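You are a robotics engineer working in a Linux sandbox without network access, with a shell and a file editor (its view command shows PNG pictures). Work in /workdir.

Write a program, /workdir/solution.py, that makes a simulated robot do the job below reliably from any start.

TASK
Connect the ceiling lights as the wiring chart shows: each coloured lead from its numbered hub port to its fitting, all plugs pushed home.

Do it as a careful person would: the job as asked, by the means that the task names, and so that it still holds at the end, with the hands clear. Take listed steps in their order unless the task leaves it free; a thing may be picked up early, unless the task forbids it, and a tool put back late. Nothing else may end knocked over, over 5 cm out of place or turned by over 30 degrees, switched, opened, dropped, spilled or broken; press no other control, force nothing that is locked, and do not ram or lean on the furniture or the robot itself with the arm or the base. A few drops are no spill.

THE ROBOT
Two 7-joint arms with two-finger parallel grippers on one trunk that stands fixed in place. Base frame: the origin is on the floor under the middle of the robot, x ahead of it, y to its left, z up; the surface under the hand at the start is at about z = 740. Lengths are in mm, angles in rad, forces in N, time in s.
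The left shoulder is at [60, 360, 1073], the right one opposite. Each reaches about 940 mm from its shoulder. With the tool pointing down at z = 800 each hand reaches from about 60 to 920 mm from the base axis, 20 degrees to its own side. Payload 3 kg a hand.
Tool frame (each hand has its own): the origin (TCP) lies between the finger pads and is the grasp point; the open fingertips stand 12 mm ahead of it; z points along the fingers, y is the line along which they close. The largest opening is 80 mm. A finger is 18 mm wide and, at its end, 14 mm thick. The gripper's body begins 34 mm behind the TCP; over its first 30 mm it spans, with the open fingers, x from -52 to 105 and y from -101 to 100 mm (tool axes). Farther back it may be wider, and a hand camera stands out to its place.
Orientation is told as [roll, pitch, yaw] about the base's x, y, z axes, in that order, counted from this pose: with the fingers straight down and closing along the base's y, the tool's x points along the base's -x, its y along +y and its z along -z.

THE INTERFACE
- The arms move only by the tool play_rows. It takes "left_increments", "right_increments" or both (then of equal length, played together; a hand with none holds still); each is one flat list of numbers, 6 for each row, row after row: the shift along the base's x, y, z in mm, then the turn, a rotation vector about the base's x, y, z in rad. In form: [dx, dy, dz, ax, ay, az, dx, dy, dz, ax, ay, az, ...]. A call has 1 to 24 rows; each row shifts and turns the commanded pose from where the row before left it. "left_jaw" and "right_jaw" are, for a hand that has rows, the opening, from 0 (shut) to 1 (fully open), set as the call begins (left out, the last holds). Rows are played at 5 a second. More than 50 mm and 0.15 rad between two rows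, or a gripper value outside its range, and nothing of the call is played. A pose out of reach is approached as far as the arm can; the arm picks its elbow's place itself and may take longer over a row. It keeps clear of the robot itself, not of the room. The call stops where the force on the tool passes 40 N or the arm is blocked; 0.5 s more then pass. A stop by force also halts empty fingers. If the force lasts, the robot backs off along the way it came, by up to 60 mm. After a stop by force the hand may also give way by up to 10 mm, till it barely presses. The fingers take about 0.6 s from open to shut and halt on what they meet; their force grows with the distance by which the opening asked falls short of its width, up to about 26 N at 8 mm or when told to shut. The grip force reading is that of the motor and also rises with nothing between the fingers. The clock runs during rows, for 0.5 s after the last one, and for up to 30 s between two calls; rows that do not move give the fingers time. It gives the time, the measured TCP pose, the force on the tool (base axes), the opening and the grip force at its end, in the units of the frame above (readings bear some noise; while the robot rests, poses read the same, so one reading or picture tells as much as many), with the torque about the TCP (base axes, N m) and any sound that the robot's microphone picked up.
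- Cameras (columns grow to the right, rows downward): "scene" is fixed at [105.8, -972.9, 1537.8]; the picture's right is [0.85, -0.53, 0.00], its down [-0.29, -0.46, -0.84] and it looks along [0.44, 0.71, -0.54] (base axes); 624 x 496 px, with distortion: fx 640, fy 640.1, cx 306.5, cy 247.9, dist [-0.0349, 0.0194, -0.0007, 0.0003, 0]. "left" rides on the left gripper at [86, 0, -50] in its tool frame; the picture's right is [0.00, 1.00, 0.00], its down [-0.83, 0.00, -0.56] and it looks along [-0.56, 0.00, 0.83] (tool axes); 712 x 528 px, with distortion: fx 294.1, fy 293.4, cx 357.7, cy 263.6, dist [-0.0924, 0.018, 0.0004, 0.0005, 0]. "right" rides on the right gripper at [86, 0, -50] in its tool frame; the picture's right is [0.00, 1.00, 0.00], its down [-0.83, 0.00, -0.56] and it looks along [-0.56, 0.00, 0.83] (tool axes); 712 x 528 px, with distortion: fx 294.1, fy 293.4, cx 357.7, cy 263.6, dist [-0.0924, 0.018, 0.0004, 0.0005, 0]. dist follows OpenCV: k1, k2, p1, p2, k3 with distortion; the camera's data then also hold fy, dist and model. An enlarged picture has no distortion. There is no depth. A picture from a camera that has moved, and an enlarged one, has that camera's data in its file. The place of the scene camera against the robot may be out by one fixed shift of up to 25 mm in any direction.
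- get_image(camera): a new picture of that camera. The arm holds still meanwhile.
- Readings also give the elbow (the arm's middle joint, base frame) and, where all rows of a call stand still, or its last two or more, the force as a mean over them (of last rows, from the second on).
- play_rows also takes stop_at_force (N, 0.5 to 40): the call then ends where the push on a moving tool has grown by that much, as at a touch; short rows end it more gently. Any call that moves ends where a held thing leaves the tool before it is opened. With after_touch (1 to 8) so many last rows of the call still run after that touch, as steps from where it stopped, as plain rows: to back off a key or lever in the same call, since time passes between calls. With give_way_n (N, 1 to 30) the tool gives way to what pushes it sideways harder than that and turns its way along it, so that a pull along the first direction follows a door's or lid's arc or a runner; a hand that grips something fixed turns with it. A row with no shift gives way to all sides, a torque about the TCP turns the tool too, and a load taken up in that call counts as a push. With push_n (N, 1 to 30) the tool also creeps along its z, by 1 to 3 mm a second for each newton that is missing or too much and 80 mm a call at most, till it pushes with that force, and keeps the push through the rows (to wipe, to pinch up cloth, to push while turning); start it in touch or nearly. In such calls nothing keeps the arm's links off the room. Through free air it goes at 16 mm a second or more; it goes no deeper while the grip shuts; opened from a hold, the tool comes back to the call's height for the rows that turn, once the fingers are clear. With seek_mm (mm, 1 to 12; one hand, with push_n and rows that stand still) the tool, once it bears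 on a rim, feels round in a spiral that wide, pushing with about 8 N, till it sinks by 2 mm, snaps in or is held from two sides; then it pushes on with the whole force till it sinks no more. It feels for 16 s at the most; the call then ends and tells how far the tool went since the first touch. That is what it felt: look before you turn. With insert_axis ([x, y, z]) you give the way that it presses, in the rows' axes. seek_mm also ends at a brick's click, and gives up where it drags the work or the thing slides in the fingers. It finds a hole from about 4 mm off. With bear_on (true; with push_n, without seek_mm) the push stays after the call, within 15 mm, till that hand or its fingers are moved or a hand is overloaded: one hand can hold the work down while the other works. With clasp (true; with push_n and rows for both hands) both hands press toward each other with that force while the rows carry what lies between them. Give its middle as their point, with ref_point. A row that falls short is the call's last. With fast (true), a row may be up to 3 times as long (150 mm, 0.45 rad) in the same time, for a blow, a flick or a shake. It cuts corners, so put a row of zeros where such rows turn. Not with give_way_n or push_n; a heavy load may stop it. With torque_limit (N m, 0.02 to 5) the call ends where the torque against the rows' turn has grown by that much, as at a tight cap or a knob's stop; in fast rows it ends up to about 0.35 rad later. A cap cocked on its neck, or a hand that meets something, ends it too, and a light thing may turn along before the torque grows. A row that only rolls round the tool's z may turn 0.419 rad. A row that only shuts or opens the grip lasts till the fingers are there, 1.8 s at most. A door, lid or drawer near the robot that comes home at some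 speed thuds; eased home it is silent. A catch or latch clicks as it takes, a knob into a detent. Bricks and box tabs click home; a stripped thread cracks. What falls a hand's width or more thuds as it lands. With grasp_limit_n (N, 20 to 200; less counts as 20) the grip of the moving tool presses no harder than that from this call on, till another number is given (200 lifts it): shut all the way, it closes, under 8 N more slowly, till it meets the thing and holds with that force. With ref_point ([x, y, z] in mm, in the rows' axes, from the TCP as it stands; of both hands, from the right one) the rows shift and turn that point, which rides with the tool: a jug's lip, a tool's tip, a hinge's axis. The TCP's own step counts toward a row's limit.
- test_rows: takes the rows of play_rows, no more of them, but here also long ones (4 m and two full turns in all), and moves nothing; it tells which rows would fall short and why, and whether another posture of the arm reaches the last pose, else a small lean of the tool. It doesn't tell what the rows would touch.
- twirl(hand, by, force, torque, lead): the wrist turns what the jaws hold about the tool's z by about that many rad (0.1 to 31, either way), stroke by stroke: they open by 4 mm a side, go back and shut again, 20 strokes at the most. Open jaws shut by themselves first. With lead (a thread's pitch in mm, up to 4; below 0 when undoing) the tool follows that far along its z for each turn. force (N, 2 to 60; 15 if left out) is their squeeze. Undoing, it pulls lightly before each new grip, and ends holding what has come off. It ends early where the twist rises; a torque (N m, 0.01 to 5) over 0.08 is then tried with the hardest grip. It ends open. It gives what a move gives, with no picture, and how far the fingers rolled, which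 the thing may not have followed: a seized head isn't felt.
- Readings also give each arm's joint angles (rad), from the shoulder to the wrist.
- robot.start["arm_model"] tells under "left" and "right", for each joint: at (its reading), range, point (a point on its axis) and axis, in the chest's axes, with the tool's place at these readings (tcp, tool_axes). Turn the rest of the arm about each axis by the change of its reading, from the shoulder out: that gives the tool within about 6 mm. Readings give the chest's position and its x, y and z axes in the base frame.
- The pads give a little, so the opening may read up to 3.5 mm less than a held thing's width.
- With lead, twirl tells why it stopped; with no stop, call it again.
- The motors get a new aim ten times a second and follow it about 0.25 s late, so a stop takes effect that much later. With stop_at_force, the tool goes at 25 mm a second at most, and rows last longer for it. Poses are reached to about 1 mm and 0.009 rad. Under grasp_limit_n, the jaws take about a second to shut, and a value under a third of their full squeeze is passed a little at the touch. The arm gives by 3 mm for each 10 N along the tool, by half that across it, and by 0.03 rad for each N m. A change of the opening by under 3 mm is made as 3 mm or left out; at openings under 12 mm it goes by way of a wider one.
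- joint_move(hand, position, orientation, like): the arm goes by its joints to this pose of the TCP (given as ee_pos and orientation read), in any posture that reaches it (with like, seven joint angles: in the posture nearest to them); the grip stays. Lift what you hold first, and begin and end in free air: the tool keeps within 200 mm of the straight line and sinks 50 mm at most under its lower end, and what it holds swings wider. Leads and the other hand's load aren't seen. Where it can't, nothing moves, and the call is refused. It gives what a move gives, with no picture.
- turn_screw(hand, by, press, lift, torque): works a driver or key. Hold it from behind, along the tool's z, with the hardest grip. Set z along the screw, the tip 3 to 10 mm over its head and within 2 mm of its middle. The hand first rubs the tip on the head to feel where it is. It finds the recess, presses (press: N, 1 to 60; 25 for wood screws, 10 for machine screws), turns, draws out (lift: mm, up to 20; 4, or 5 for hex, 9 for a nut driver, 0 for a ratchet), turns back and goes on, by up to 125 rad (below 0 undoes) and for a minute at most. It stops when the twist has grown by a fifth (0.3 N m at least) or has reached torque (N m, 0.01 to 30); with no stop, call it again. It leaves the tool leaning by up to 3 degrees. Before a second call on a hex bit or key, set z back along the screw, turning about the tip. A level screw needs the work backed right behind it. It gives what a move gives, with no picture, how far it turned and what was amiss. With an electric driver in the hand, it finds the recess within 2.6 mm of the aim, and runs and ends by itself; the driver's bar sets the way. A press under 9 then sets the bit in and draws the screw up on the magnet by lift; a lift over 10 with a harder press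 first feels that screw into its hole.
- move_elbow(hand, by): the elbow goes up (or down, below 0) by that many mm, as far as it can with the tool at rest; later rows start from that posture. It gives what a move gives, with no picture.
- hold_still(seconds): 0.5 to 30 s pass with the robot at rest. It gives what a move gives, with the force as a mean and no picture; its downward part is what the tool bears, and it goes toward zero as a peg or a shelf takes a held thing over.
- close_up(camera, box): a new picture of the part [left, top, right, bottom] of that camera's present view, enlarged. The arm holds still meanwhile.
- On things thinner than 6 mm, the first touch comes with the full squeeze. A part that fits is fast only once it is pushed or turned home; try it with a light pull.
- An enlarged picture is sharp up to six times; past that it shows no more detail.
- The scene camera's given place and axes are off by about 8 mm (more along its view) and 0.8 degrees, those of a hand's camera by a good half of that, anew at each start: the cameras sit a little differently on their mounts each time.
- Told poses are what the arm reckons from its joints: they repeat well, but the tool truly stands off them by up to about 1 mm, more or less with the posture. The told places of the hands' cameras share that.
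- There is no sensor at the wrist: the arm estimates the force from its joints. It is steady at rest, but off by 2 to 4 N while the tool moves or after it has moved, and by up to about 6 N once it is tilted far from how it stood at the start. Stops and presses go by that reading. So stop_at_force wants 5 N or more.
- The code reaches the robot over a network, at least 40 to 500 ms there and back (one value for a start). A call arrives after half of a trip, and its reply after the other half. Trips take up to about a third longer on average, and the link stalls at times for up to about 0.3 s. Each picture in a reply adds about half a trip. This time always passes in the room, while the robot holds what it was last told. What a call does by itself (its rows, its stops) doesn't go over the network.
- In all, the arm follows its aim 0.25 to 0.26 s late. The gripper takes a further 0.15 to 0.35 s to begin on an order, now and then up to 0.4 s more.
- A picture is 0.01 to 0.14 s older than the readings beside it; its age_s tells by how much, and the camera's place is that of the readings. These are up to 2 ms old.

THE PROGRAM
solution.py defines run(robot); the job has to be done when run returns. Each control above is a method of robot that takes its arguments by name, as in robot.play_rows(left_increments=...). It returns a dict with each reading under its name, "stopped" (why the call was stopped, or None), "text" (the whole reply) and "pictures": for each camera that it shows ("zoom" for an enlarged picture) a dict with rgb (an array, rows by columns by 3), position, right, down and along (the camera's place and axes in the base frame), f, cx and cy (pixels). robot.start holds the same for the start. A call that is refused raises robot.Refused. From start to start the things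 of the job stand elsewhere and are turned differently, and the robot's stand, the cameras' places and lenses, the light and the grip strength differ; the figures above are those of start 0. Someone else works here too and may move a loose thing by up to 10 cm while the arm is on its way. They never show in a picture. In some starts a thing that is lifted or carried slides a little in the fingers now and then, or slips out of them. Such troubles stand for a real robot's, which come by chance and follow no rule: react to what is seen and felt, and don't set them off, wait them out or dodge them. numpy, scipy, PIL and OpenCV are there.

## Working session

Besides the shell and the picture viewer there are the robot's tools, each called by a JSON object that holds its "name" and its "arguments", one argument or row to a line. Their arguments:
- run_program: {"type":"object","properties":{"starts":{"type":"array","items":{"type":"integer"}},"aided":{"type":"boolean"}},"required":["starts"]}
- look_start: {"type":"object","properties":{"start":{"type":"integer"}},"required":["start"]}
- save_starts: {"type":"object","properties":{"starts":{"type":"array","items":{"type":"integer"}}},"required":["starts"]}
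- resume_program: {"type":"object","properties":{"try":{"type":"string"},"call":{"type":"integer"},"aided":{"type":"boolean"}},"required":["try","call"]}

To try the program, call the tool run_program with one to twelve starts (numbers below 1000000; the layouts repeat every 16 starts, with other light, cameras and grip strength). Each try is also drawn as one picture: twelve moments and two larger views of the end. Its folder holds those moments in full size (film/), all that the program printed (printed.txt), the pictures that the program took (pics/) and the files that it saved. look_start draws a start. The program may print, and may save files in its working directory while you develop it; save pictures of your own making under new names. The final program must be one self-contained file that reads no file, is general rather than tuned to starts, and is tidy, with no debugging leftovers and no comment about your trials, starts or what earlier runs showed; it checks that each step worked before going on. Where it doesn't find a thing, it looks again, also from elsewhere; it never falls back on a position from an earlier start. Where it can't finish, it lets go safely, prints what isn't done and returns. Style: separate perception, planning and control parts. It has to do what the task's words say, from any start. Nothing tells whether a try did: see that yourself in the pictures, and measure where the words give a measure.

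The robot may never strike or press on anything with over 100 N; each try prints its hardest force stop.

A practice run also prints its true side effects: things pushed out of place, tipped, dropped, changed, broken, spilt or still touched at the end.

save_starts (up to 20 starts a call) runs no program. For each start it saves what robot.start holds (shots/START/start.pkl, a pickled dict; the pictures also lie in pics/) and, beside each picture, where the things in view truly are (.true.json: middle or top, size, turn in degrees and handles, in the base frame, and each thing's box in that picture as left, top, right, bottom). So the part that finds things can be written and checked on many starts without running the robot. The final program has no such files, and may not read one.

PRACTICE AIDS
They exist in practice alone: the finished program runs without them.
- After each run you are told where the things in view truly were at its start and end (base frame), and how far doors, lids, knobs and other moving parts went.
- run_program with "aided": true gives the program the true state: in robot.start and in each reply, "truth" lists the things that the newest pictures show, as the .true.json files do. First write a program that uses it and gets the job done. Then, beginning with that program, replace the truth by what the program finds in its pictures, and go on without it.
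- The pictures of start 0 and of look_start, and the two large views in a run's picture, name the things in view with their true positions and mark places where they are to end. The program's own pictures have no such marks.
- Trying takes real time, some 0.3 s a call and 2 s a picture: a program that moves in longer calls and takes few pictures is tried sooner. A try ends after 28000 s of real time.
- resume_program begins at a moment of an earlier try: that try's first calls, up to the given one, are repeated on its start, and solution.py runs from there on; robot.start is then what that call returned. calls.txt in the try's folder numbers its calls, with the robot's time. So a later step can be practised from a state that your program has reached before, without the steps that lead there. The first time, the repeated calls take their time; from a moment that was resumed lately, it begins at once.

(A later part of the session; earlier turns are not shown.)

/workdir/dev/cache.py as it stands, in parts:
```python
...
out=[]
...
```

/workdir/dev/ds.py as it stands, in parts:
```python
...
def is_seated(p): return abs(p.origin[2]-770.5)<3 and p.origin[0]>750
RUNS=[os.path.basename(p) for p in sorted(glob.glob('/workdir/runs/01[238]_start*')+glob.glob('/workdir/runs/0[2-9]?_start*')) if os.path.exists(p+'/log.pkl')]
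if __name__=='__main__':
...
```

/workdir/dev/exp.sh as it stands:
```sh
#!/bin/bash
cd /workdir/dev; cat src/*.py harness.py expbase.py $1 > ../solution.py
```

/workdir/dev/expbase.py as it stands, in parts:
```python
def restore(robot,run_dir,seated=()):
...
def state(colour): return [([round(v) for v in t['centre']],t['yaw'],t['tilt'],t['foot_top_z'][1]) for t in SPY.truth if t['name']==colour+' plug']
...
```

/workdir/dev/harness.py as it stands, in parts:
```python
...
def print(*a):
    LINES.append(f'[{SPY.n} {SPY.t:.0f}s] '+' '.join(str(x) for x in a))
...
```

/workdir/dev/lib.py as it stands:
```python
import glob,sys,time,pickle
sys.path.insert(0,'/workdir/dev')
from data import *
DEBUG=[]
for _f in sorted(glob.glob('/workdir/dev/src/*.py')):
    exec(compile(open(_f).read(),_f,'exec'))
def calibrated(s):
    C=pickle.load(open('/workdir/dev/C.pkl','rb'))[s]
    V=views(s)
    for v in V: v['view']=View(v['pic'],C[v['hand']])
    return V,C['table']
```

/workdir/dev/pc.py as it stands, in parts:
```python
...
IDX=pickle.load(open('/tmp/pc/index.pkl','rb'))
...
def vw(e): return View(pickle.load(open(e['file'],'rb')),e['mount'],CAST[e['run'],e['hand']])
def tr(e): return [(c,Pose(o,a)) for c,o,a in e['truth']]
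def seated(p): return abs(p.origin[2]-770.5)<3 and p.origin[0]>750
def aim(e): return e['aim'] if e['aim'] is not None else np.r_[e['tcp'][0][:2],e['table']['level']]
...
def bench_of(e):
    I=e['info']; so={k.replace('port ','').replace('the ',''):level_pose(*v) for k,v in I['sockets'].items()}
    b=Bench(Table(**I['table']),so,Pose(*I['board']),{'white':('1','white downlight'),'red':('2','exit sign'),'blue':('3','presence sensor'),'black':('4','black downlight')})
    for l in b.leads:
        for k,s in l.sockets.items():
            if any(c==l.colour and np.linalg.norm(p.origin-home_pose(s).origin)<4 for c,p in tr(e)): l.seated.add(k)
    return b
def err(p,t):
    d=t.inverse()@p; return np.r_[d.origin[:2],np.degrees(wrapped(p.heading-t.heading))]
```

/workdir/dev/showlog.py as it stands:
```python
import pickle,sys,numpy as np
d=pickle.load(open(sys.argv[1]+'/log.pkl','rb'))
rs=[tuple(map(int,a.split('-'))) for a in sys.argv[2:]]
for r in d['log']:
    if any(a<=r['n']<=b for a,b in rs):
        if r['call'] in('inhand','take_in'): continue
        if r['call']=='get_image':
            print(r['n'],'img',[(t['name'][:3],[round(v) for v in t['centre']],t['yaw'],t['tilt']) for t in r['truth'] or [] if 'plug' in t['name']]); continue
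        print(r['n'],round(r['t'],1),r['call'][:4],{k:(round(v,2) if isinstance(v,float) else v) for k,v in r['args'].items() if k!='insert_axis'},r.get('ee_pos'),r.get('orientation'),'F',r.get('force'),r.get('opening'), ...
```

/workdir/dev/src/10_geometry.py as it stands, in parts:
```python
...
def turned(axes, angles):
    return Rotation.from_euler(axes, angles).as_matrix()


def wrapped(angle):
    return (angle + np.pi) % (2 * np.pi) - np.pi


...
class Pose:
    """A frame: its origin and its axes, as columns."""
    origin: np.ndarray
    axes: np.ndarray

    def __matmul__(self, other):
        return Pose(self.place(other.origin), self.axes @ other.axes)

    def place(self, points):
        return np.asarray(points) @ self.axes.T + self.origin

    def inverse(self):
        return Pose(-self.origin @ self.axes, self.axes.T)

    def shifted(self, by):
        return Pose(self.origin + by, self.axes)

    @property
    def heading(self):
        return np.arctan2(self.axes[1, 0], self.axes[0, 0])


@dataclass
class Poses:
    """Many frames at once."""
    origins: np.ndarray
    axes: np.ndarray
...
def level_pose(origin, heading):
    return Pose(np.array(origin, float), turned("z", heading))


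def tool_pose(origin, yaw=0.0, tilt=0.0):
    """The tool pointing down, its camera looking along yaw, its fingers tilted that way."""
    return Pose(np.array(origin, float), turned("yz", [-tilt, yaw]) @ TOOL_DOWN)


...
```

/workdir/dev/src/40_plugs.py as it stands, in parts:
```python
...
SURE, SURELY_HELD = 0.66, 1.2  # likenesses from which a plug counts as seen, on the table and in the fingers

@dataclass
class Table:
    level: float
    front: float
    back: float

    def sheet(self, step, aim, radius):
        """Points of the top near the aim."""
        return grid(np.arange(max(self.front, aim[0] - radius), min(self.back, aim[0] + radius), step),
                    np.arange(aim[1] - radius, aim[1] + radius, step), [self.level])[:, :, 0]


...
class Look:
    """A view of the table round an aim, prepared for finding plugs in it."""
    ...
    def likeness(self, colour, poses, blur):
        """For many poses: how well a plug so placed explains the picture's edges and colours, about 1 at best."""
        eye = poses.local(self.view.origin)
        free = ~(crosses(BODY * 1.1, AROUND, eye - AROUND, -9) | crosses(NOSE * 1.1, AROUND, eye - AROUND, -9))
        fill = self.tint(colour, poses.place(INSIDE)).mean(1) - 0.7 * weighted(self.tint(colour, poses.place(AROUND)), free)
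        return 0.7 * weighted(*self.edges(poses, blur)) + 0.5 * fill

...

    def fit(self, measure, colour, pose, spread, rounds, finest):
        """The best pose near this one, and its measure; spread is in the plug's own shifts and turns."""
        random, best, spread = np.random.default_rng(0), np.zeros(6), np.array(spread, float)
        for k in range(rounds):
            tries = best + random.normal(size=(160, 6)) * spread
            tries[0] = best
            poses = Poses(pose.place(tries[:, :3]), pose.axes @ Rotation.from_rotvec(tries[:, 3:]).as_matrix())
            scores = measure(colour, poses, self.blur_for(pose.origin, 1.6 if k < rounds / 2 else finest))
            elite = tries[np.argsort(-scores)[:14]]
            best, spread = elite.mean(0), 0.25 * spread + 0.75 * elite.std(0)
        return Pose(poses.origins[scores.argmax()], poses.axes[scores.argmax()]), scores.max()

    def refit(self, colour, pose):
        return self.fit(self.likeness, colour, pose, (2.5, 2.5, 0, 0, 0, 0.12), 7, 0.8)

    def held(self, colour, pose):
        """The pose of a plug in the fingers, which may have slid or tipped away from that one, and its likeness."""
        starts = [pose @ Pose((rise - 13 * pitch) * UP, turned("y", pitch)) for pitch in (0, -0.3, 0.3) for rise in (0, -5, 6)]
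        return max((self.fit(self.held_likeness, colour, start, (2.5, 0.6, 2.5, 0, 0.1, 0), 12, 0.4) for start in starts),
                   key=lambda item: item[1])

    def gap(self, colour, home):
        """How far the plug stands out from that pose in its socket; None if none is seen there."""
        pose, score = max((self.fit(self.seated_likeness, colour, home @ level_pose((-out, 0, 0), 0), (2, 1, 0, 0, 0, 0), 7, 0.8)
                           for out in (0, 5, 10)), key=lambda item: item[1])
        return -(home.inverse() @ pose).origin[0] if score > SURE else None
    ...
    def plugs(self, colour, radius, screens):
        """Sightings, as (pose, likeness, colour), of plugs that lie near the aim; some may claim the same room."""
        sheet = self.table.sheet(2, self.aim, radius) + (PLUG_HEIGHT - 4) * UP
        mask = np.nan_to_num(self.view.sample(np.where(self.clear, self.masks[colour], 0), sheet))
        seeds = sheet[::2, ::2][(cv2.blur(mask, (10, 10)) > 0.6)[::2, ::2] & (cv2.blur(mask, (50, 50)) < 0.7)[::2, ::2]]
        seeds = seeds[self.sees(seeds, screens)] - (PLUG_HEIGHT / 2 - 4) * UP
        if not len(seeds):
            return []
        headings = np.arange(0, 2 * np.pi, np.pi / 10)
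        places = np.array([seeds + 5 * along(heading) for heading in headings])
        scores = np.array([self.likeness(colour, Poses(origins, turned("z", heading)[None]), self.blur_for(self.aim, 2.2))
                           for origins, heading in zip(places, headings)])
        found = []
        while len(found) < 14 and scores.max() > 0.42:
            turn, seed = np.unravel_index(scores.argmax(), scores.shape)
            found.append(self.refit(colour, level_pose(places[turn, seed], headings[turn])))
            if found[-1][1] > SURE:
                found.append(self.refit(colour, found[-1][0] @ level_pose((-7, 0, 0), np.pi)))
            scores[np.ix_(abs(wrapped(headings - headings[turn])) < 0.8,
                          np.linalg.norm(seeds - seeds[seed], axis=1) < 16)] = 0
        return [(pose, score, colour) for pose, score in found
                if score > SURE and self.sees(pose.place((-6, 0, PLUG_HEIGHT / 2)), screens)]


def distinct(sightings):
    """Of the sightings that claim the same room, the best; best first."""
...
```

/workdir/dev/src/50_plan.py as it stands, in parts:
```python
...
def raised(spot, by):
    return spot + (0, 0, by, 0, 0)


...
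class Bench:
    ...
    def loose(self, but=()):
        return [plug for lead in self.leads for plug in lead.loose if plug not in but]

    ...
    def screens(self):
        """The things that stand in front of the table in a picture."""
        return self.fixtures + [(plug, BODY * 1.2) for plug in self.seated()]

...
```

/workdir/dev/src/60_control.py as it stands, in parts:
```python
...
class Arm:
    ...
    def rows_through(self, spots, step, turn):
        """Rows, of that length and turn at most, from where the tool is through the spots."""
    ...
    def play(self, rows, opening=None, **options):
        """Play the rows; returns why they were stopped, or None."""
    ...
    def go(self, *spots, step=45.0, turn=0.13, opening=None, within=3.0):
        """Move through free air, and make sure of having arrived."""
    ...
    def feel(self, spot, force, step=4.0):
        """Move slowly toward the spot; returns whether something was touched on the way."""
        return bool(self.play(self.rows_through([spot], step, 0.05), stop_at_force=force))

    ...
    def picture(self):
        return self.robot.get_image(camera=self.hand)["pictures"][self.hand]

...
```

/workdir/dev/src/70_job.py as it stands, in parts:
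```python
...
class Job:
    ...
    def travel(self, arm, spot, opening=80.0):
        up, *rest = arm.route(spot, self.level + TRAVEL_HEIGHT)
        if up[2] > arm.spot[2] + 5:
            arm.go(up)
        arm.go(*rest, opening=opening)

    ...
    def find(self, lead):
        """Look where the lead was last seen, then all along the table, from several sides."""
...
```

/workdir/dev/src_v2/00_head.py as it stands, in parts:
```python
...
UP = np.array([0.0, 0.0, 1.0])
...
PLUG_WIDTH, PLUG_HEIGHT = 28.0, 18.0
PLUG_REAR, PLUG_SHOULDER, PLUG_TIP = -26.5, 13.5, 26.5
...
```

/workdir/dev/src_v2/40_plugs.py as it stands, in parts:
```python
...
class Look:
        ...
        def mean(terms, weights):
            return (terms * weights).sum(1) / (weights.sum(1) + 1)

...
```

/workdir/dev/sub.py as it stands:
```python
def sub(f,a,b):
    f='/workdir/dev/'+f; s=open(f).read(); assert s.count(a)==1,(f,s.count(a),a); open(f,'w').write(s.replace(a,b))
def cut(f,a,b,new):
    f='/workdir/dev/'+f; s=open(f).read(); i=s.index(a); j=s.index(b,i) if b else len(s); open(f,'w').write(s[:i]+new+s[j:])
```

```bash
cd /workdir/dev; rm -rf src_v3; cp -r src src_v3; cat > t3.py <<'E'
from sub import *
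sub('src/10_geometry.py','''        return np.arctan2(self.axes[1, 0], self.axes[0, 0])

''','''        return np.arctan2(self.axes[1, 0], self.axes[0, 0])

    @property
    def pitch(self):
        return np.arcsin(self.axes[2, 0])

''')
sub('src/10_geometry.py','''    axes: np.ndarray

    def place(self, points):
        return points @ self''','''    axes: np.ndarray

    def __matmul__(self, other):
        return Poses(self.origins + self.axes @ other.origin, self.axes @ other.axes)

    def place(self, points):
        return points @ self''')
sub('src/40_plugs.py','''

@dataclass
class Table:''','''
# The ways a plug can lie, from its pose when flat: a kinked cable may lift its nose or roll it on its side.
FLAT = level_pose((0, 0, 0), 0)
POSTURES = [Pose((-PLUG_REAR * np.sin(pitch) - PLUG_HEIGHT / 2 * (1 - np.cos(pitch))) * UP, turned("y", -pitch))
            for pitch in (0.2, 0.35, 0.5)] + [Pose((PLUG_WIDTH - PLUG_HEIGHT) / 2 * UP, turned("x", np.pi / 2))]


def is_on_its_side(plug):
    return plug.axes[2, 2] < 0.5


@dataclass
class Table:''')
sub('src/40_plugs.py','''    def sheet(self, step, aim, radius):''','''    def flat(self, plug):
        """The plug's pose if it lay flat."""
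        return level_pose((*plug.origin[:2], self.level + PLUG_HEIGHT / 2), plug.heading)

    def sheet(self, step, aim, radius):''')
sub('src/40_plugs.py','''    def fit(self, measure, colour, pose, spread, rounds, finest):''','''    def fit(self, measure, colour, pose, spread, rounds, finest, posture=FLAT):''')
sub('src/40_plugs.py','''Rotation.from_rotvec(tries[:, 3:]).as_matrix())
''','''Rotation.from_rotvec(tries[:, 3:]).as_matrix()) @ posture
''')
cut('src/40_plugs.py','    def refit(','    def held(','''    def refit(self, colour, pose):
        """The pose of the plug that lies near that one, and its likeness.  It is flat unless plainly otherwise."""
        spread = (2.5, 2.5, 0, 0, 0, 0.12)
        flat, score = self.fit(self.likeness, colour, self.table.flat(pose), spread, 7, 0.8)
        if score > SURE - 0.12:
            other, better = max((self.fit(self.likeness, colour, flat, spread, 7, 0.8, posture) for posture in POSTURES),
                                key=lambda item: item[1])
            DEBUG.append((flat,score,other,better))
            if better > score + 0.05:
                return other, better - 0.05
        return flat, score

''')
sub('src/40_plugs.py','''found.append(self.refit(colour, found[-1][0] @ level_pose((-7, 0, 0), np.pi)))''','''found.append(self.refit(colour, found[-1][0] @ level_pose((-7, 0, 0), np.pi)))''')
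E
python t3.py; sed -i "s/01\[238\]_start/01[2389]_start/; s/+glob.glob('\/workdir\/runs\/0\[2-9\]?_start\*')//" ds.py; grep RUNS= ds.py; python cache.py; python casts.py >/dev/null
cat > evq.py <<'E'
from pc import *
import multiprocessing as mp, lib
cv2.setNumThreads(1)
def kind(p): return 'side' if abs(p.origin[2]-754)<1.1 and abs(p.pitch)<.04 else 'pitch' if p.pitch>.1 else 'flat' if p.origin[2]<751.5 else 'odd'
def one(i):
    e=IDX[i]; b=bench_of(e); L=Look(vw(e),b.table,aim(e)); out=[]
    for c,p in tr(e):
        if seated(p) or np.linalg.norm((p.origin-aim(e))[:2])>(110 if e['kind']=='look' else 45): continue
        if kind(p)=='flat' and i%3: continue
        lib.DEBUG.clear(); L.refit(c,p)
        if lib.DEBUG:
            f,s,o,s2=lib.DEBUG[0]; out.append((e['run'],e['n'],e['kind'],c,kind(p),s,s2,'side' if is_on_its_side(o) else round(o.pitch,2),err(o,p),round(p.pitch,2)))
        elif kind(p)!='flat': print('low',e['run'],e['n'],c,kind(p))
    return out
ids=[i for i,e in enumerate(IDX) if e['kind']!='held']
with mp.Pool(2) as P: R=sum(P.map(one,ids,4),[])
for r in R:
    if r[4] in('pitch','odd') or (r[4]=='flat' and r[6]-r[5]>.035) or (r[4]=='side' and (r[6]-r[5]<.1 or r[7]!='side')): print(*r[:5],round(r[5],2),round(r[6],2),r[7],r[8].round(1),r[9])
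for k in('flat','side'):
    for w in('look','hover'):
        X=np.array([r[6]-r[5] for r in R if r[4]==k and r[2]==w]); print(k,w,len(X),np.percentile(X,[0,5,50,95,100]))
E=np.array([r[8] for r in R if r[4]=='side']); print(abs(E).mean(0),abs(E).max(0))
E
time python evq.py
```

```text
RUNS=[os.path.basename(p) for p in sorted(glob.glob('/workdir/runs/01[2389]_start*')) if os.path.exists(p+'/log.pkl')]
1409
012_start17 172 look red pitch 0.88 0.89 0.2 [ 0.5 -1.4 -1.8] 0.12
012_start17 175 hover red pitch 0.92 0.92 0.2 [ 0.7 -1.6  0.5] 0.12
012_start17 227 look red pitch 0.76 0.83 0.2 [ 0.8 -0.2 -2.1] 0.3
012_start17 238 look red pitch 0.78 0.88 0.2 [ 1.  -0.8  0.1] 0.3
012_start17 241 hover red pitch 0.79 0.9 0.35 [ 0.8 -0.5  0.5] 0.3
012_start17 309 look red side 0.62 0.69 side [ -0.6  -1.2 -23.6] 0.0
012_start17 321 look red side 0.6 0.68 side [ -0.6   0.  -22.8] 0.0
012_start17 352 look red side 0.58 0.67 side [ -0.3  -0.8 -27.2] 0.0
012_start17 368 look red side 0.6 0.68 side [ -0.5  -0.2 -24.5] 0.0
012_start17 447 look red side 0.71 0.77 side [  0.9  -0.2 -27.8] 0.0
012_start17 458 look red side 0.71 0.77 side [  0.8  -0.1 -27.7] 0.0
018_start17 183 look red pitch 0.77 0.84 0.35 [1.2 2.5 0.7] 0.3
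018_start17 193 look red pitch 0.79 0.88 0.2 [ 1.1 -1.   0.3] 0.3
018_start17 213 look red pitch 0.83 0.91 0.35 [ 0.9 -0.1 -1.6] 0.3
018_start17 217 hover red pitch 0.89 0.92 0.2 [-2.1  1.2 -0.1] 0.3
019_start33 168 look red pitch 0.9 0.88 0.2 [ 1.2  0.6 -0.2] 0.1
019_start33 171 hover red pitch 0.88 0.89 0.2 [1.4 1.4 1.5] 0.1
019_start33 184 look red pitch 0.76 0.84 0.35 [ 1.4 -0.8 -0.5] 0.3
019_start33 194 look red pitch 0.8 0.88 0.2 [-0.9 -0.3  0.5] 0.3
019_start33 214 look red pitch 0.84 0.91 0.2 [0.3 0.7 1.3] 0.3
019_start33 218 hover red pitch 0.88 0.93 0.2 [-0.7  0.3  0.5] 0.3
019_start33 261 look red side 0.55 0.61 side [  1.   -2.  -37.6] -0.0
019_start33 362 look red side 0.55 0.6 side [ -2.1  -1.  -41. ] -0.0
019_start33 658 look red side 0.57 0.61 side [ 1.9 -0.6 66.1] 0.0
019_start33 689 look red side 0.58 0.62 0.2 [ 3.2  3.6 29.8] 0.0
019_start33 703 look red side 0.54 0.62 side [ 0.9  0.8 37.4] 0.0
flat look 478 [-0.14 -0.11 -0.06 -0.03  0.02]
flat hover 131 [-0.25 -0.22 -0.1  -0.02  0.01]
side look 17 [0.05 0.05 0.08 0.23 0.26]
side hover 5 [0.18 0.18 0.27 0.28 0.28]
[ 0.88  0.76 30.27] [ 3.24  3.63 66.08]
real	1m7.729s
user	2m8.241s
sys	0m2.430s
```

```bash
cd /workdir/dev; python - <<'E'
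from sub import *
sub('src/40_plugs.py','''            DEBUG.append((flat,score,other,better))
            if better > score + 0.05:
                return other, better - 0.05
''','''            if better - 0.03 > score:
                return other, better - 0.03
''')
E
cat > evq2.py <<'E'
from pc import *
import multiprocessing as mp, lib
cv2.setNumThreads(1)
def side(p): return abs(p.origin[2]-754)<1.1 and abs(p.pitch)<.04
def one(i):
    e=IDX[i]; b=bench_of(e); L=Look(vw(e),b.table,aim(e)); out=[]
    for c,p in tr(e):
        if side(p) and np.linalg.norm((p.origin-aim(e))[:2])<170:
            F=distinct(L.plugs(c,190,b.screens()))
            out.append((e['run'],e['n'],round(np.linalg.norm((p.origin-aim(e))[:2])),[((q.origin-p.origin).round(1).tolist(),round(np.degrees(q.heading)),bool(is_on_its_side(q)),round(float(s),2)) for q,s,_ in F]))
    return out
ids=[i for i,e in enumerate(IDX) if e['kind']=='look' and e['run'] in('012_start17','019_start33')]
with mp.Pool(2) as P: R=sum(P.map(one,ids,4),[])
for r in R: print(*r)
E
time python evq2.py
```

```text
012_start17 250 8 [([-12.5, 0.4, -0.5], -177, True, 0.67)]
012_start17 258 25 [([-0.4, -0.7, 0.5], -3, True, 0.68)]
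012_start17 266 25 [([-12.1, -0.1, 0.5], -177, True, 0.72)]
012_start17 274 24 [([-11.7, 0.1, 0.5], -177, True, 0.71)]
012_start17 282 24 [([-12.1, 0.1, 0.5], -177, True, 0.71)]
012_start17 290 24 [([-12.5, -0.2, -0.5], -177, True, 0.7)]
012_start17 298 24 [([-12.0, 0.4, 0.5], -177, True, 0.71)]
012_start17 309 24 [([-37.0, 64.2, 0.5], -170, True, 0.69)]
012_start17 309 49 [([-12.0, -1.8, 0.5], -170, True, 0.69)]
012_start17 321 36 [([-36.8, 59.8, 0.5], -169, True, 0.7)]
012_start17 321 30 [([-12.8, -1.2, 0.5], -169, True, 0.7)]
012_start17 333 33 [([-10.6, 2.1, 0.5], 173, True, 0.7)]
012_start17 333 26 [([7.4, -53.9, 0.5], 173, True, 0.7)]
012_start17 344 30 [([-35.6, 64.6, 0.5], -170, True, 0.71)]
012_start17 344 40 [([-12.6, -1.4, 0.5], -170, True, 0.71)]
012_start17 352 35 [([-10.5, 2.3, 0.5], 173, True, 0.68)]
012_start17 352 36 [([12.5, -64.7, 0.5], 173, True, 0.68)]
012_start17 360 35 [([-34.7, 64.8, 0.5], -169, True, 0.71)]
012_start17 360 35 [([-12.7, -1.2, 0.5], -169, True, 0.71)]
012_start17 368 34 [([-34.4, 64.8, 0.5], -169, True, 0.71)]
012_start17 368 35 [([-12.4, -1.2, 0.5], -169, True, 0.71)]
012_start17 376 109 [([-22.0, 65.6, 0.5], 4, True, 0.83)]
012_start17 388 110 [([-22.5, 67.5, 0.5], 4, True, 0.82)]
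012_start17 399 109 [([-22.4, 67.1, 0.5], 6, True, 0.82)]
012_start17 417 119 [([-22.3, 67.5, 0.5], 5, True, 0.83)]
012_start17 428 140 [([-22.2, 67.5, 0.5], 4, True, 0.84)]
012_start17 447 164 [([0.7, 1.0, 0.5], -15, True, 0.84), ([-29.7, 70.6, 4.1], 164, False, 0.68)]
012_start17 447 101 [([22.7, -65.0, 0.5], -15, True, 0.84), ([-7.7, 4.6, 4.1], 164, False, 0.68)]
012_start17 458 163 [([0.4, 1.2, 0.5], -15, True, 0.84), ([-29.7, 70.5, 4.1], 164, False, 0.67)]
012_start17 458 100 [([22.4, -64.8, 0.5], -15, True, 0.84), ([-7.7, 4.5, 4.1], 164, False, 0.67)]
012_start17 476 117 [([22.6, -64.7, 0.5], -16, True, 0.85), ([-5.4, 4.9, 7.1], 164, False, 0.67)]
012_start17 487 145 [([23.0, -65.0, 0.5], -16, True, 0.84)]
012_start17 498 144 [([23.1, -64.7, 0.5], -15, True, 0.84)]
012_start17 509 142 [([23.0, -65.0, 0.5], -15, True, 0.84), ([-8.7, 5.8, 7.1], 155, False, 0.68)]
012_start17 520 139 [([23.2, -65.3, 0.5], -15, True, 0.83), ([-8.8, 3.1, 7.1], 148, False, 0.69)]
012_start17 531 136 [([22.8, -64.9, 0.5], -15, True, 0.83), ([-7.7, 5.9, 7.1], 155, False, 0.71)]
012_start17 542 135 [([23.0, -64.8, 0.5], -15, True, 0.83)]
012_start17 553 134 [([23.1, -65.2, 0.5], -15, True, 0.83), ([-7.7, 6.3, 7.1], 156, False, 0.74)]
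019_start33 240 14 [([-0.2, 0.5, 0.2], -89, True, 0.82)]
019_start33 249 24 [([0.5, 0.5, 0.2], -88, True, 0.79)]
019_start33 261 5 [([1.1, -1.4, 0.2], -89, True, 0.72)]
019_start33 271 27 [([-0.9, -0.1, 0.2], -88, True, 0.67)]
019_start33 273 27 [([-0.3, -0.2, 0.2], -91, True, 0.77)]
019_start33 284 4 [([1.1, -0.6, 0.2], -93, True, 0.82)]
019_start33 294 27 [([-0.8, 0.3, 0.2], -96, True, 0.77)]
019_start33 305 4 [([1.6, -0.8, 0.2], -99, True, 0.84)]
019_start33 315 27 [([-0.4, -0.4, 0.2], -102, True, 0.83)]
019_start33 317 27 [([-0.6, 0.1, 0.2], -100, True, 0.71)]
019_start33 319 27 [([-0.5, -0.5, 0.2], -100, True, 0.78)]
019_start33 330 4 [([1.0, -0.6, 0.2], -104, True, 0.77)]
019_start33 340 20 [([-0.7, 0.3, 0.2], -107, True, 0.78)]
019_start33 352 6 [([0.8, -1.1, 0.2], -103, True, 0.82)]
019_start33 362 32 [([-0.6, -0.5, 0.2], -104, True, 0.83)]
019_start33 373 5 [([1.5, -0.1, 0.2], -108, True, 0.84)]
019_start33 383 82 [([0.5, -0.2, 0.2], -111, True, 0.83)]
019_start33 393 81 [([2.0, -0.7, 0.2], -110, True, 0.84)]
019_start33 413 73 [([2.0, -0.7, 0.2], -111, True, 0.83)]
019_start33 559 14 [([-0.2, -0.3, 0.2], -107, True, 0.84)]
019_start33 570 3 [([0.8, -0.8, 0.2], -102, True, 0.76)]
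019_start33 580 36 [([-0.1, -0.1, 0.2], -94, True, 0.79)]
019_start33 591 4 [([0.8, -0.6, 0.2], -93, True, 0.82)]
019_start33 601 29 [([0.1, -0.1, 0.2], -92, True, 0.78)]
019_start33 612 4 [([1.2, -0.7, 0.2], -96, True, 0.84)]
019_start33 622 25 [([0.4, 0.4, 0.2], -97, True, 0.82)]
019_start33 624 25 [([-0.3, 0.6, 0.2], -94, True, 0.69)]
019_start33 626 25 [([0.4, -0.0, 0.2], -96, True, 0.77)]
019_start33 637 3 [([0.7, -0.8, 0.2], -99, True, 0.74)]
019_start33 647 26 [([-0.2, -0.0, 0.2], -94, True, 0.75)]
019_start33 658 4 [([1.4, -0.9, 0.2], -94, True, 0.8)]
019_start33 668 23 [([2.8, -0.9, -4.8], -90, False, 0.82)]
019_start33 679 4 [([1.8, 0.0, 0.2], -84, True, 0.81)]
019_start33 689 10 [([0.6, 0.5, 0.2], -85, True, 0.79)]
019_start33 701 27 [([-0.7, 0.4, 0.2], -86, True, 0.72)]
019_start33 703 27 [([1.7, 0.5, -4.8], -88, False, 0.78)]
019_start33 712 63 [([-0.6, 0.6, 0.2], -87, True, 0.66)]
019_start33 714 63 [([0.7, -0.0, 0.2], -91, True, 0.72)]
019_start33 716 63 [([0.5, 0.4, 0.2], -91, True, 0.8)]
019_start33 718 104 [([0.4, 0.1, 0.2], -91, True, 0.81)]
019_start33 720 152 [([-0.1, 0.6, 0.2], -87, True, 0.71)]
019_start33 731 104 [([1.8, -0.8, 0.2], -91, True, 0.82)]
019_start33 734 152 [([-0.4, 0.3, 0.2], -86, True, 0.66)]
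real	1m0.609s
user	1m57.638s
sys	0m0.533s
```

```bash
cd /workdir/dev; python shots.py ../runs/012_start17 238 250 266 309 376 447; python showlog.py ../runs/012_start17 238-250 | cut -c1-250
```

```text
238 img [('whi', [656, 175, 749], -85.0, 90), ('whi', [649, 207, 749], -92.0, 90), ('red', [649, 37, 756], -79.0, 107), ('red', [656, 101, 749], -88.0, 90), ('blu', [654, -96, 750], -87.0, 88), ('blu', [654, -67, 749], -91.0, 90), ('bla', [656, -206,
239 434.8 test {} None None F None None None   
240 437.4 play {'left_jaw': 1.0} [635.7, 34.0, 834.0] [0.002, -0.299, 0.187] F [1.1, -3.0, -0.8] 80.2 0.0   
241 img [('whi', [656, 175, 749], -85.0, 90), ('whi', [649, 207, 749], -92.0, 90), ('red', [649, 37, 756], -79.0, 107), ('red', [656, 101, 749], -88.0, 90), ('blu', [654, -96, 750], -87.0, 88), ('blu', [654, -67, 749], -91.0, 90), ('bla', [656, -206,
242 439.2 play {'left_jaw': 0.49} [635.5, 35.5, 797.2] [0.0, -0.299, 0.187] F [1.0, -1.3, -1.7] 38.8 0.1   
243 441.9 play {'stop_at_force': 9} [635.2, 35.5, 758.7] [0.0, -0.299, 0.187] F [0.3, -3.0, -1.0] 38.8 0.0   
244 443.3 play {'left_jaw': 0.0} [635.2, 35.5, 758.7] [0.0, -0.299, 0.185] F [0.4, -2.8, -1.1] 17.5 25.0   
245 444.3 play {} [635.2, 35.5, 758.7] [0.0, -0.299, 0.185] F [0.4, -2.7, -1.0] 17.5 25.1   
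246 445.3 play {'stop_at_force': 7} [635.3, 35.6, 757.9] [0.0, -0.299, 0.185] F [0.1, -3.1, -1.3] 17.5 24.8   
247 447.4 play {'left_jaw': 0.37} [635.3, 35.6, 757.8] [0.0, -0.299, 0.185] F [0.2, -3.4, -1.6] 29.6 0.1   
248 449.6 play {} [635.4, 35.9, 879.7] [0.0, -0.297, 0.185] F [0.2, -1.1, -0.4] 29.6 0.0   
249 451.4 play {'left_jaw': 1.0} [631.7, 69.5, 896.7] [-0.002, 0.1, 0.002] F [0.3, -3.7, -2.4] 80.2 0.0   
250 img [('whi', [656, 175, 749], -85.0, 90), ('whi', [649, 207, 749], -92.0, 90), ('red', [652, 27, 758], -15.0, 98), ('red', [652, 77, 755], -5.0, 92), ('blu', [654, -96, 750], -87.0, 88), ('blu', [654, -67, 749], -91.0, 90), ('bla', [656, -206, 74
```

View /workdir/v/m.png

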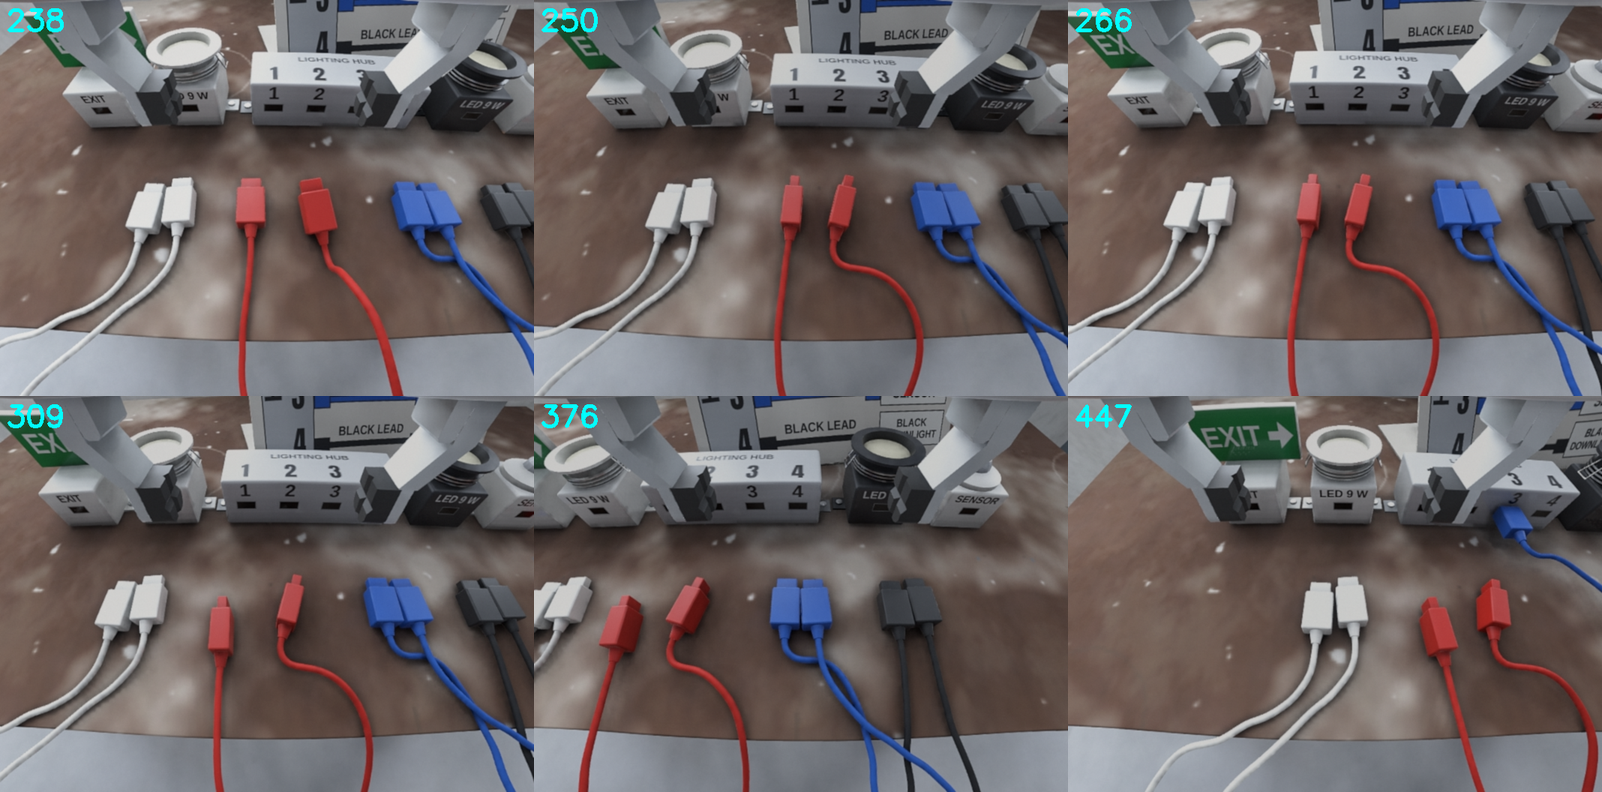

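```bash
cd /workdir/dev; cat > e.py <<'E'
def experiment(robot):
    job,L=restore(robot,'019_start33',{'the exit sign'})
    job.active='left'; arm=job.arms['left']; red=L['red']
    def st(t):
        arm.picture(); print(t,[s for s in state('red') if s[0][0]<750],arm.spot.round(2).tolist(),arm.opening)
    red.loose=[level_pose((700,22,749),-1.55)]
    job.find(red); p=red.loose[0]; print(p.origin.round(1),p.heading,is_on_its_side(p)); st('start')
    f=job.bench.table.flat(p); side=-1
    way=side*f.axes[:,1]
    touch=f.place((-6.5,side*5,19))
    yaw=np.arctan2(way[1],way[0]); tilt=-0.3    # fingers lean back toward the plug
    yaw=wrapped(yaw+np.pi); tilt=0.3
    tip=tool_pose((0,0,0),yaw,tilt).place((9*np.sign(tilt),0,12))
    print(way,yaw,tip)
    start=np.array([*(touch-tip),yaw,tilt])
    job.travel(arm,raised(start,75),opening=0.); arm.go(raised(start,30),step=20.,within=1.5)
    print(arm.feel(raised(start,-5),force=6,step=2.),arm.spot-start); st('touch')
    rows=arm.rows_through([arm.spot+(*(26*way),0,0)],3.,.1)
    arm.play([np.zeros(6)]*2+rows,push_n=6); st('dragged')
    arm.play(arm.rows_through([raised(arm.spot,20)],5.,.1)); st('up')
    job.find(red); p=red.loose[0]; print(p.origin.round(1),p.heading,p.pitch,is_on_its_side(p)); st('end')
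E
./exp.sh e.py
```

```text
(no output)
```

{"name": "resume_program", "arguments": {
  "try": "019_start33",
  "call": 239,
  "aided": true
}}

```text
start 33: the program ran to its end; ended at 522 s after 15 calls; force stops 0; side effects: none; picture: runs/021_start33/film.png
truly, at the start (base frame, mm): white lead middle [677.0, -289.0, 744.0]; white plug middle [694.0, -136.0, 749.0], turned 31.0 degrees; white plug middle [645.0, -166.0, 749.0], turned 32.0 degrees; red lead middle [843.0, -299.0, 785.0]; red plug middle [716.0, -315.0, 749.0], turned 109.0 degrees; red plug middle [735.0, -369.0, 749.0], turned 109.0 degrees; blue lead middle [842.0, 385.0, 744.0]; blue plug middle [716.0, 363.0, 749.0], turned 89.0 degrees; blue plug middle [715.0, 305.0, 749.0], turned 89.0 degrees; black lead middle [705.0, 142.0, 744.0]; black plug middle [678.0, -10.0, 749.0], turned -179.0 degrees; black plug middle [736.0, -9.0, 749.0], turned -179.0 degrees
truly, at the end (base frame, mm): white lead middle [535.0, 260.0, 742.0]; white plug middle [656.0, 176.0, 749.0], turned -85.0 degrees; white plug middle [652.0, 206.0, 749.0], turned -94.0 degrees; red lead middle [611.0, 197.0, 757.0]; red plug middle [694.0, 27.0, 754.0], turned -116.0 degrees; red plug middle [761.0, 297.0, 770.0], turned -89.0 degrees; blue lead middle [530.0, -140.0, 744.0]; blue plug middle [653.0, -98.0, 750.0], turned -88.0 degrees; blue plug middle [654.0, -69.0, 749.0], turned -91.0 degrees; black lead middle [501.0, -194.0, 734.0]; black plug middle [652.0, -207.0, 749.0], turned -89.0 degrees; black plug middle [650.0, -179.0, 749.0], turned -91.0 degrees; wiring chart middle [1008.0, -119.0, 873.0], turned -78.0 degrees
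[2 497s] [699.1  22.5 754.2] -1.5279249836154367 True
[3 497s] start [([700, 22, 754], -91.0, 90, 768.0)] [680.5, 21.6, 895.4, 0.0, -0.1] 79.6
[3 497s] [-0.99908116 -0.04285821 -0.        ] 0.04287134317945984 [ -5.04714416  -0.21651051 -14.12371973]
[6 510s] True [ 0.39597393 -0.24751843 -0.30649917 -0.00197332  0.00400246]
[7 510s] touch [([700, 22, 754], -173.0, 90, 768.0)] [699.3, 28.7, 782.0, 0.04, 0.3] 0.0
[9 513s] dragged [([690, 22, 756], 3.0, 90, 773.0)] [674.7, 28.1, 781.7, 0.04, 0.31] 0.0
[11 514s] up [([694, 27, 754], -116.0, 90, 768.0)] [674.2, 28.8, 796.9, 0.04, 0.3] 0.0
[14 517s] [693.1  26.7 754.2] -1.4983431141230124 0.0 True
[15 517s] end [([694, 27, 754], -116.0, 90, 768.0)] [678.8, 23.0, 895.2, 0.0, -0.09] 79.6
```

```bash
cd /workdir/dev; cat > e.py <<'E'
def experiment(robot):
    job,L=restore(robot,'019_start33',{'the exit sign'})
    job.active='left'; arm=job.arms['left']; red=L['red']
    def st(t):
        arm.picture(); print(t,[s for s in state('red') if s[0][0]<750],arm.spot.round(2).tolist(),arm.opening)
    red.loose=[level_pose((700,22,749),-1.55)]
    for side in (1,-1):
        job.find(red); p=red.loose[0]; print(p.origin.round(1),p.heading,p.pitch,is_on_its_side(p)); st('start')
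        if not is_on_its_side(p): break
        f=job.bench.table.flat(p)
        way=side*f.axes[:,1]
        touch=f.place((-6.5,side*4,19))
        yaw=np.arctan2(way[1],way[0]); tilt=0.3
        if side<0: yaw=wrapped(yaw+np.pi); tilt=-0.3
        tip=tool_pose((0,0,0),yaw,tilt).place((9*np.sign(tilt),0,12))
        start=np.array([*(touch-tip),yaw,tilt])
        job.travel(arm,raised(start,75),opening=0.); arm.go(raised(start,30),step=20.,within=1.5)
        print(arm.feel(raised(start,-5),force=6,step=2.),arm.spot-start); st('touch')
        for k in range(3):
            rows=arm.rows_through([arm.spot+(*(9*way),0,0)],1.5,.1)
            arm.play(rows,push_n=6); st('dragged')
        arm.play(arm.rows_through([raised(arm.spot,20)],5.,.1)); st('up')
    job.find(red); p=red.loose[0]; print(p.origin.round(1),p.heading,p.pitch,is_on_its_side(p)); st('end')
E
./exp.sh e.py
```

```text
(no output)
```

{"name": "resume_program", "arguments": {
  "try": "019_start33",
  "call": 239,
  "aided": true
}}

```text
start 33: the program ran to its end; ended at 548 s after 35 calls; force stops 0; side effects: none; picture: runs/022_start33/film.png
truly, at the start (base frame, mm): white lead middle [677.0, -289.0, 744.0]; white plug middle [694.0, -136.0, 749.0], turned 31.0 degrees; white plug middle [645.0, -166.0, 749.0], turned 32.0 degrees; red lead middle [843.0, -299.0, 785.0]; red plug middle [716.0, -315.0, 749.0], turned 109.0 degrees; red plug middle [735.0, -369.0, 749.0], turned 109.0 degrees; blue lead middle [842.0, 385.0, 744.0]; blue plug middle [716.0, 363.0, 749.0], turned 89.0 degrees; blue plug middle [715.0, 305.0, 749.0], turned 89.0 degrees; black lead middle [705.0, 142.0, 744.0]; black plug middle [678.0, -10.0, 749.0], turned -179.0 degrees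; black plug middle [736.0, -9.0, 749.0], turned -179.0 degrees
truly, at the end (base frame, mm): white lead middle [535.0, 259.0, 742.0]; white plug middle [656.0, 176.0, 749.0], turned -85.0 degrees; white plug middle [652.0, 206.0, 749.0], turned -94.0 degrees; red lead middle [611.0, 196.0, 757.0]; red plug middle [696.0, 29.0, 754.0], turned -107.0 degrees; red plug middle [761.0, 297.0, 770.0], turned -89.0 degrees; blue lead middle [530.0, -140.0, 744.0]; blue plug middle [653.0, -98.0, 750.0], turned -88.0 degrees; blue plug middle [654.0, -69.0, 749.0], turned -91.0 degrees; black lead middle [501.0, -194.0, 734.0]; black plug middle [652.0, -207.0, 749.0], turned -89.0 degrees; black plug middle [650.0, -179.0, 749.0], turned -91.0 degrees; wiring chart middle [1008.0, -119.0, 873.0], turned -78.0 degrees
[2 497s] [699.2  22.4 754.2] -1.5290661702315538 0.0 True
[3 497s] start [([700, 22, 754], -91.0, 90, 768.0)] [680.5, 21.6, 895.4, 0.0, -0.1] 79.6
[6 509s] True [-0.05304562  0.10674361 -0.40649917 -0.00173016 -0.001     ]
[7 509s] touch [([700, 22, 754], -168.0, 90, 768.0)] [707.9, 29.4, 781.9, 0.04, 0.3] 0.0
[9 511s] dragged [([706, 23, 756], -178.0, 90, 773.0)] [718.7, 30.1, 781.8, 0.04, 0.3] 0.0
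[11 514s] dragged [([694, 23, 754], -112.0, 90, 768.0)] [728.6, 31.2, 772.6, 0.04, 0.3] 0.0
[13 516s] dragged [([694, 23, 754], -112.0, 90, 768.0)] [739.6, 32.2, 765.4, 0.04, 0.3] 0.0
[15 517s] up [([694, 23, 754], -112.0, 90, 768.0)] [739.6, 32.8, 785.4, 0.04, 0.3] 0.0
[18 520s] [694.1  22.5 754.2] -1.488671759129452 0.0 True
[19 520s] start [([694, 23, 754], -112.0, 90, 768.0)] [679.5, 21.7, 895.5, 0.0, -0.1] 79.6
[22 532s] True [ 0.07833076 -0.34411263  0.29350083 -0.00622655 -0.00400246]
[23 532s] touch [([695, 23, 754], -111.0, 90, 768.0)] [684.6, 27.9, 782.6, 0.08, -0.3] 0.0
[25 534s] dragged [([690, 23, 756], 4.0, 90, 772.0)] [675.2, 27.4, 782.2, 0.08, -0.3] 0.0
[27 536s] dragged [([696, 29, 754], -107.0, 90, 768.0)] [663.5, 26.5, 773.1, 0.07, -0.3] 0.0
[29 538s] dragged [([696, 29, 754], -107.0, 90, 768.0)] [650.8, 25.6, 761.4, 0.08, -0.3] 0.0
[31 540s] up [([696, 29, 754], -107.0, 90, 768.0)] [650.9, 26.4, 781.5, 0.08, -0.3] 0.0
[34 542s] [695.5  28.7 754.2] -1.4817492381886368 0.0 True
[35 542s] end [([696, 29, 754], -107.0, 90, 768.0)] [673.6, 22.0, 896.4, -0.0, -0.1] 79.9
```

```bash
cd /workdir/dev; cat > e.py <<'E'
def experiment(robot):
    job,L=restore(robot,'019_start33',{'the exit sign'})
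    job.active='left'; arm=job.arms['left']; red=L['red']
    def st(t):
        arm.picture(); print(t,[s for s in state('red') if s[0][0]<750],arm.spot.round(1).tolist(),arm.reply['left_force'])
    red.loose=[level_pose((700,22,749),-1.55)]
    for side in (1,-1):
        job.find(red); p=red.loose[0]; print(p.origin.round(1),p.heading,p.pitch,is_on_its_side(p)); st('start')
        if not is_on_its_side(p): break
        f=job.bench.table.flat(p)
        way=side*f.axes[:,1]
        touch=f.place((-6.5,side*-1,19))
        yaw=np.arctan2(way[1],way[0]); tilt=0.3
        if side<0: yaw=wrapped(yaw+np.pi); tilt=-0.3
        tip=tool_pose((0,0,0),yaw,tilt).place((9*np.sign(tilt),0,12))
        start=np.array([*(touch-tip),yaw,tilt])
        job.travel(arm,raised(start,75),opening=0.); arm.go(raised(start,30),step=20.,within=1.5)
        print(arm.feel(raised(start,-5),force=6,step=2.),arm.spot-start); st('touch')
        s0=arm.spot.copy()
        for r in (.25,.5,.75,1.0,1.25):
            u=-10*np.cos(r)+28*np.sin(r)+10; v=10*np.sin(r)+28*np.cos(r)-28-1
            arm.play(arm.rows_through([s0+(*(u*way+v*UP),0,0)],2.,.1)); st(r)
        arm.play(arm.rows_through([arm.spot+(*(10*way+20*UP),0,0)],3.,.1)); st('up')
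    job.find(red); p=red.loose[0]; print(p.origin.round(1),p.heading,p.pitch,is_on_its_side(p)); st('end')
E
./exp.sh e.py
```

```text
(no output)
```

{"name": "resume_program", "arguments": {
  "try": "019_start33",
  "call": 239,
  "aided": true
}}

```text
start 33: the program ran to its end; ended at 533 s after 26 calls; force stops 0; side effects: none; picture: runs/023_start33/film.png
truly, at the start (base frame, mm): white lead middle [677.0, -289.0, 744.0]; white plug middle [694.0, -136.0, 749.0], turned 31.0 degrees; white plug middle [645.0, -166.0, 749.0], turned 32.0 degrees; red lead middle [843.0, -299.0, 785.0]; red plug middle [716.0, -315.0, 749.0], turned 109.0 degrees; red plug middle [735.0, -369.0, 749.0], turned 109.0 degrees; blue lead middle [842.0, 385.0, 744.0]; blue plug middle [716.0, 363.0, 749.0], turned 89.0 degrees; blue plug middle [715.0, 305.0, 749.0], turned 89.0 degrees; black lead middle [705.0, 142.0, 744.0]; black plug middle [678.0, -10.0, 749.0], turned -179.0 degrees; black plug middle [736.0, -9.0, 749.0], turned -179.0 degrees
truly, at the end (base frame, mm): white lead middle [535.0, 259.0, 742.0]; white plug middle [656.0, 176.0, 749.0], turned -85.0 degrees; white plug middle [652.0, 206.0, 749.0], turned -94.0 degrees; red lead middle [615.0, 195.0, 757.0]; red plug middle [701.0, 22.0, 754.0], turned -82.0 degrees; red plug middle [761.0, 297.0, 770.0], turned -89.0 degrees; blue lead middle [530.0, -140.0, 744.0]; blue plug middle [653.0, -98.0, 750.0], turned -88.0 degrees; blue plug middle [654.0, -69.0, 749.0], turned -91.0 degrees; black lead middle [501.0, -194.0, 734.0]; black plug middle [652.0, -207.0, 749.0], turned -89.0 degrees; black plug middle [650.0, -179.0, 749.0], turned -91.0 degrees; wiring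 chart middle [1008.0, -119.0, 873.0], turned -78.0 degrees
[2 497s] [699.2  22.4 754.2] -1.5290661702315538 0.0 True
[3 497s] start [([700, 22, 754], -91.0, 90, 768.0)] [680.5, 21.6, 895.4, 0.0, -0.1] [0.0, 0.0, 0.2]
[6 509s] True [ 8.42601496e-01  4.15333840e-01 -3.06499166e-01 -1.73015656e-03
 -5.55111512e-17]
[7 509s] touch [([700, 22, 754], -174.0, 90, 768.0)] [703.8, 29.5, 782.0, 0.0, 0.3] [0.0, -1.6, 0.4]
[9 511s] 0.25 [([701, 22, 754], -82.0, 90, 768.0)] [709.8, 30.3, 782.2, 0.0, 0.3] [-1.6, -1.2, -0.6]
[11 512s] 0.5 [([701, 22, 754], -82.0, 90, 768.0)] [719.0, 30.1, 782.2, 0.0, 0.3] [-1.6, -0.3, 0.2]
[13 514s] 0.75 [([701, 22, 754], -82.0, 90, 768.0)] [725.2, 30.3, 780.6, 0.0, 0.3] [-0.9, 0.2, 0.1]
[15 516s] 1.0 [([701, 22, 754], -82.0, 90, 768.0)] [731.8, 30.7, 776.6, 0.0, 0.3] [-1.2, 0.1, 0.4]
[17 517s] 1.25 [([701, 22, 754], -82.0, 90, 768.0)] [737.0, 31.2, 771.3, 0.0, 0.3] [-0.8, 0.1, 1.2]
[19 519s] up [([701, 22, 754], -82.0, 90, 768.0)] [746.4, 31.9, 790.9, 0.0, 0.3] [-0.2, 0.2, -0.6]
[22 522s] [701.8  22.  749.2] -1.5261515781519561 0.0 False
[23 522s] start [([701, 22, 754], -82.0, 90, 768.0)] [679.2, 22.5, 895.7, 0.0, -0.1] [-0.5, 0.9, -0.7]
[25 528s] [700.   22.2 754.2] -1.5372850520121721 0.0 True
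[26 528s] end [([701, 22, 754], -82.0, 90, 768.0)] [682.1, 22.2, 894.3, -0.0, -0.1] [-0.9, 1.0, -0.6]
```

```bash
cd /workdir/dev; cat > e.py <<'E'
def experiment(robot):
    job,L=restore(robot,'019_start33',{'the exit sign'})
    job.active='left'; arm=job.arms['left']; red=L['red']
    def st(t):
        arm.picture(); print(t,[s for s in state('red') if s[0][0]<750],arm.spot.round(1).tolist(),arm.reply['left_force'])
    red.loose=[level_pose((700,22,749),-1.55)]
    for side in (1,-1):
        job.find(red); p=red.loose[0]; print(p.origin.round(1),p.heading,p.pitch,is_on_its_side(p)); st('start')
        if state('red')[0][3]!=768 and state('red')[1][3]!=768: break
        f=job.bench.table.flat(p)
        way=side*f.axes[:,1]
        touch=f.place((-6.5,side*1,19))
        yaw=np.arctan2(way[1],way[0]); tilt=0.3
        if side<0: yaw=wrapped(yaw+np.pi); tilt=-0.3
        tip=tool_pose((0,0,0),yaw,tilt).place((9*np.sign(tilt),0,12))
        start=np.array([*(touch-tip),yaw,tilt])
        job.travel(arm,raised(start,75),opening=0.); arm.go(raised(start,30),step=20.,within=1.5)
        print(arm.feel(raised(start,-5),force=6,step=2.),arm.spot-start); st('touch')
        for k in range(8):
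            rows=arm.rows_through([arm.spot+(*(3.5*way),0,0)],1.,.1)
            arm.play([np.zeros(6)]*3+rows,push_n=8,insert_axis=[0.,0.,-1.]); st('dragged')
        arm.play(arm.rows_through([arm.spot+(*(10*way+20*UP),0,0)],3.,.1)); st('up')
    job.find(red); p=red.loose[0]; print(p.origin.round(1),p.heading,p.pitch,is_on_its_side(p)); st('end')
E
./exp.sh e.py
```

```text
(no output)
```

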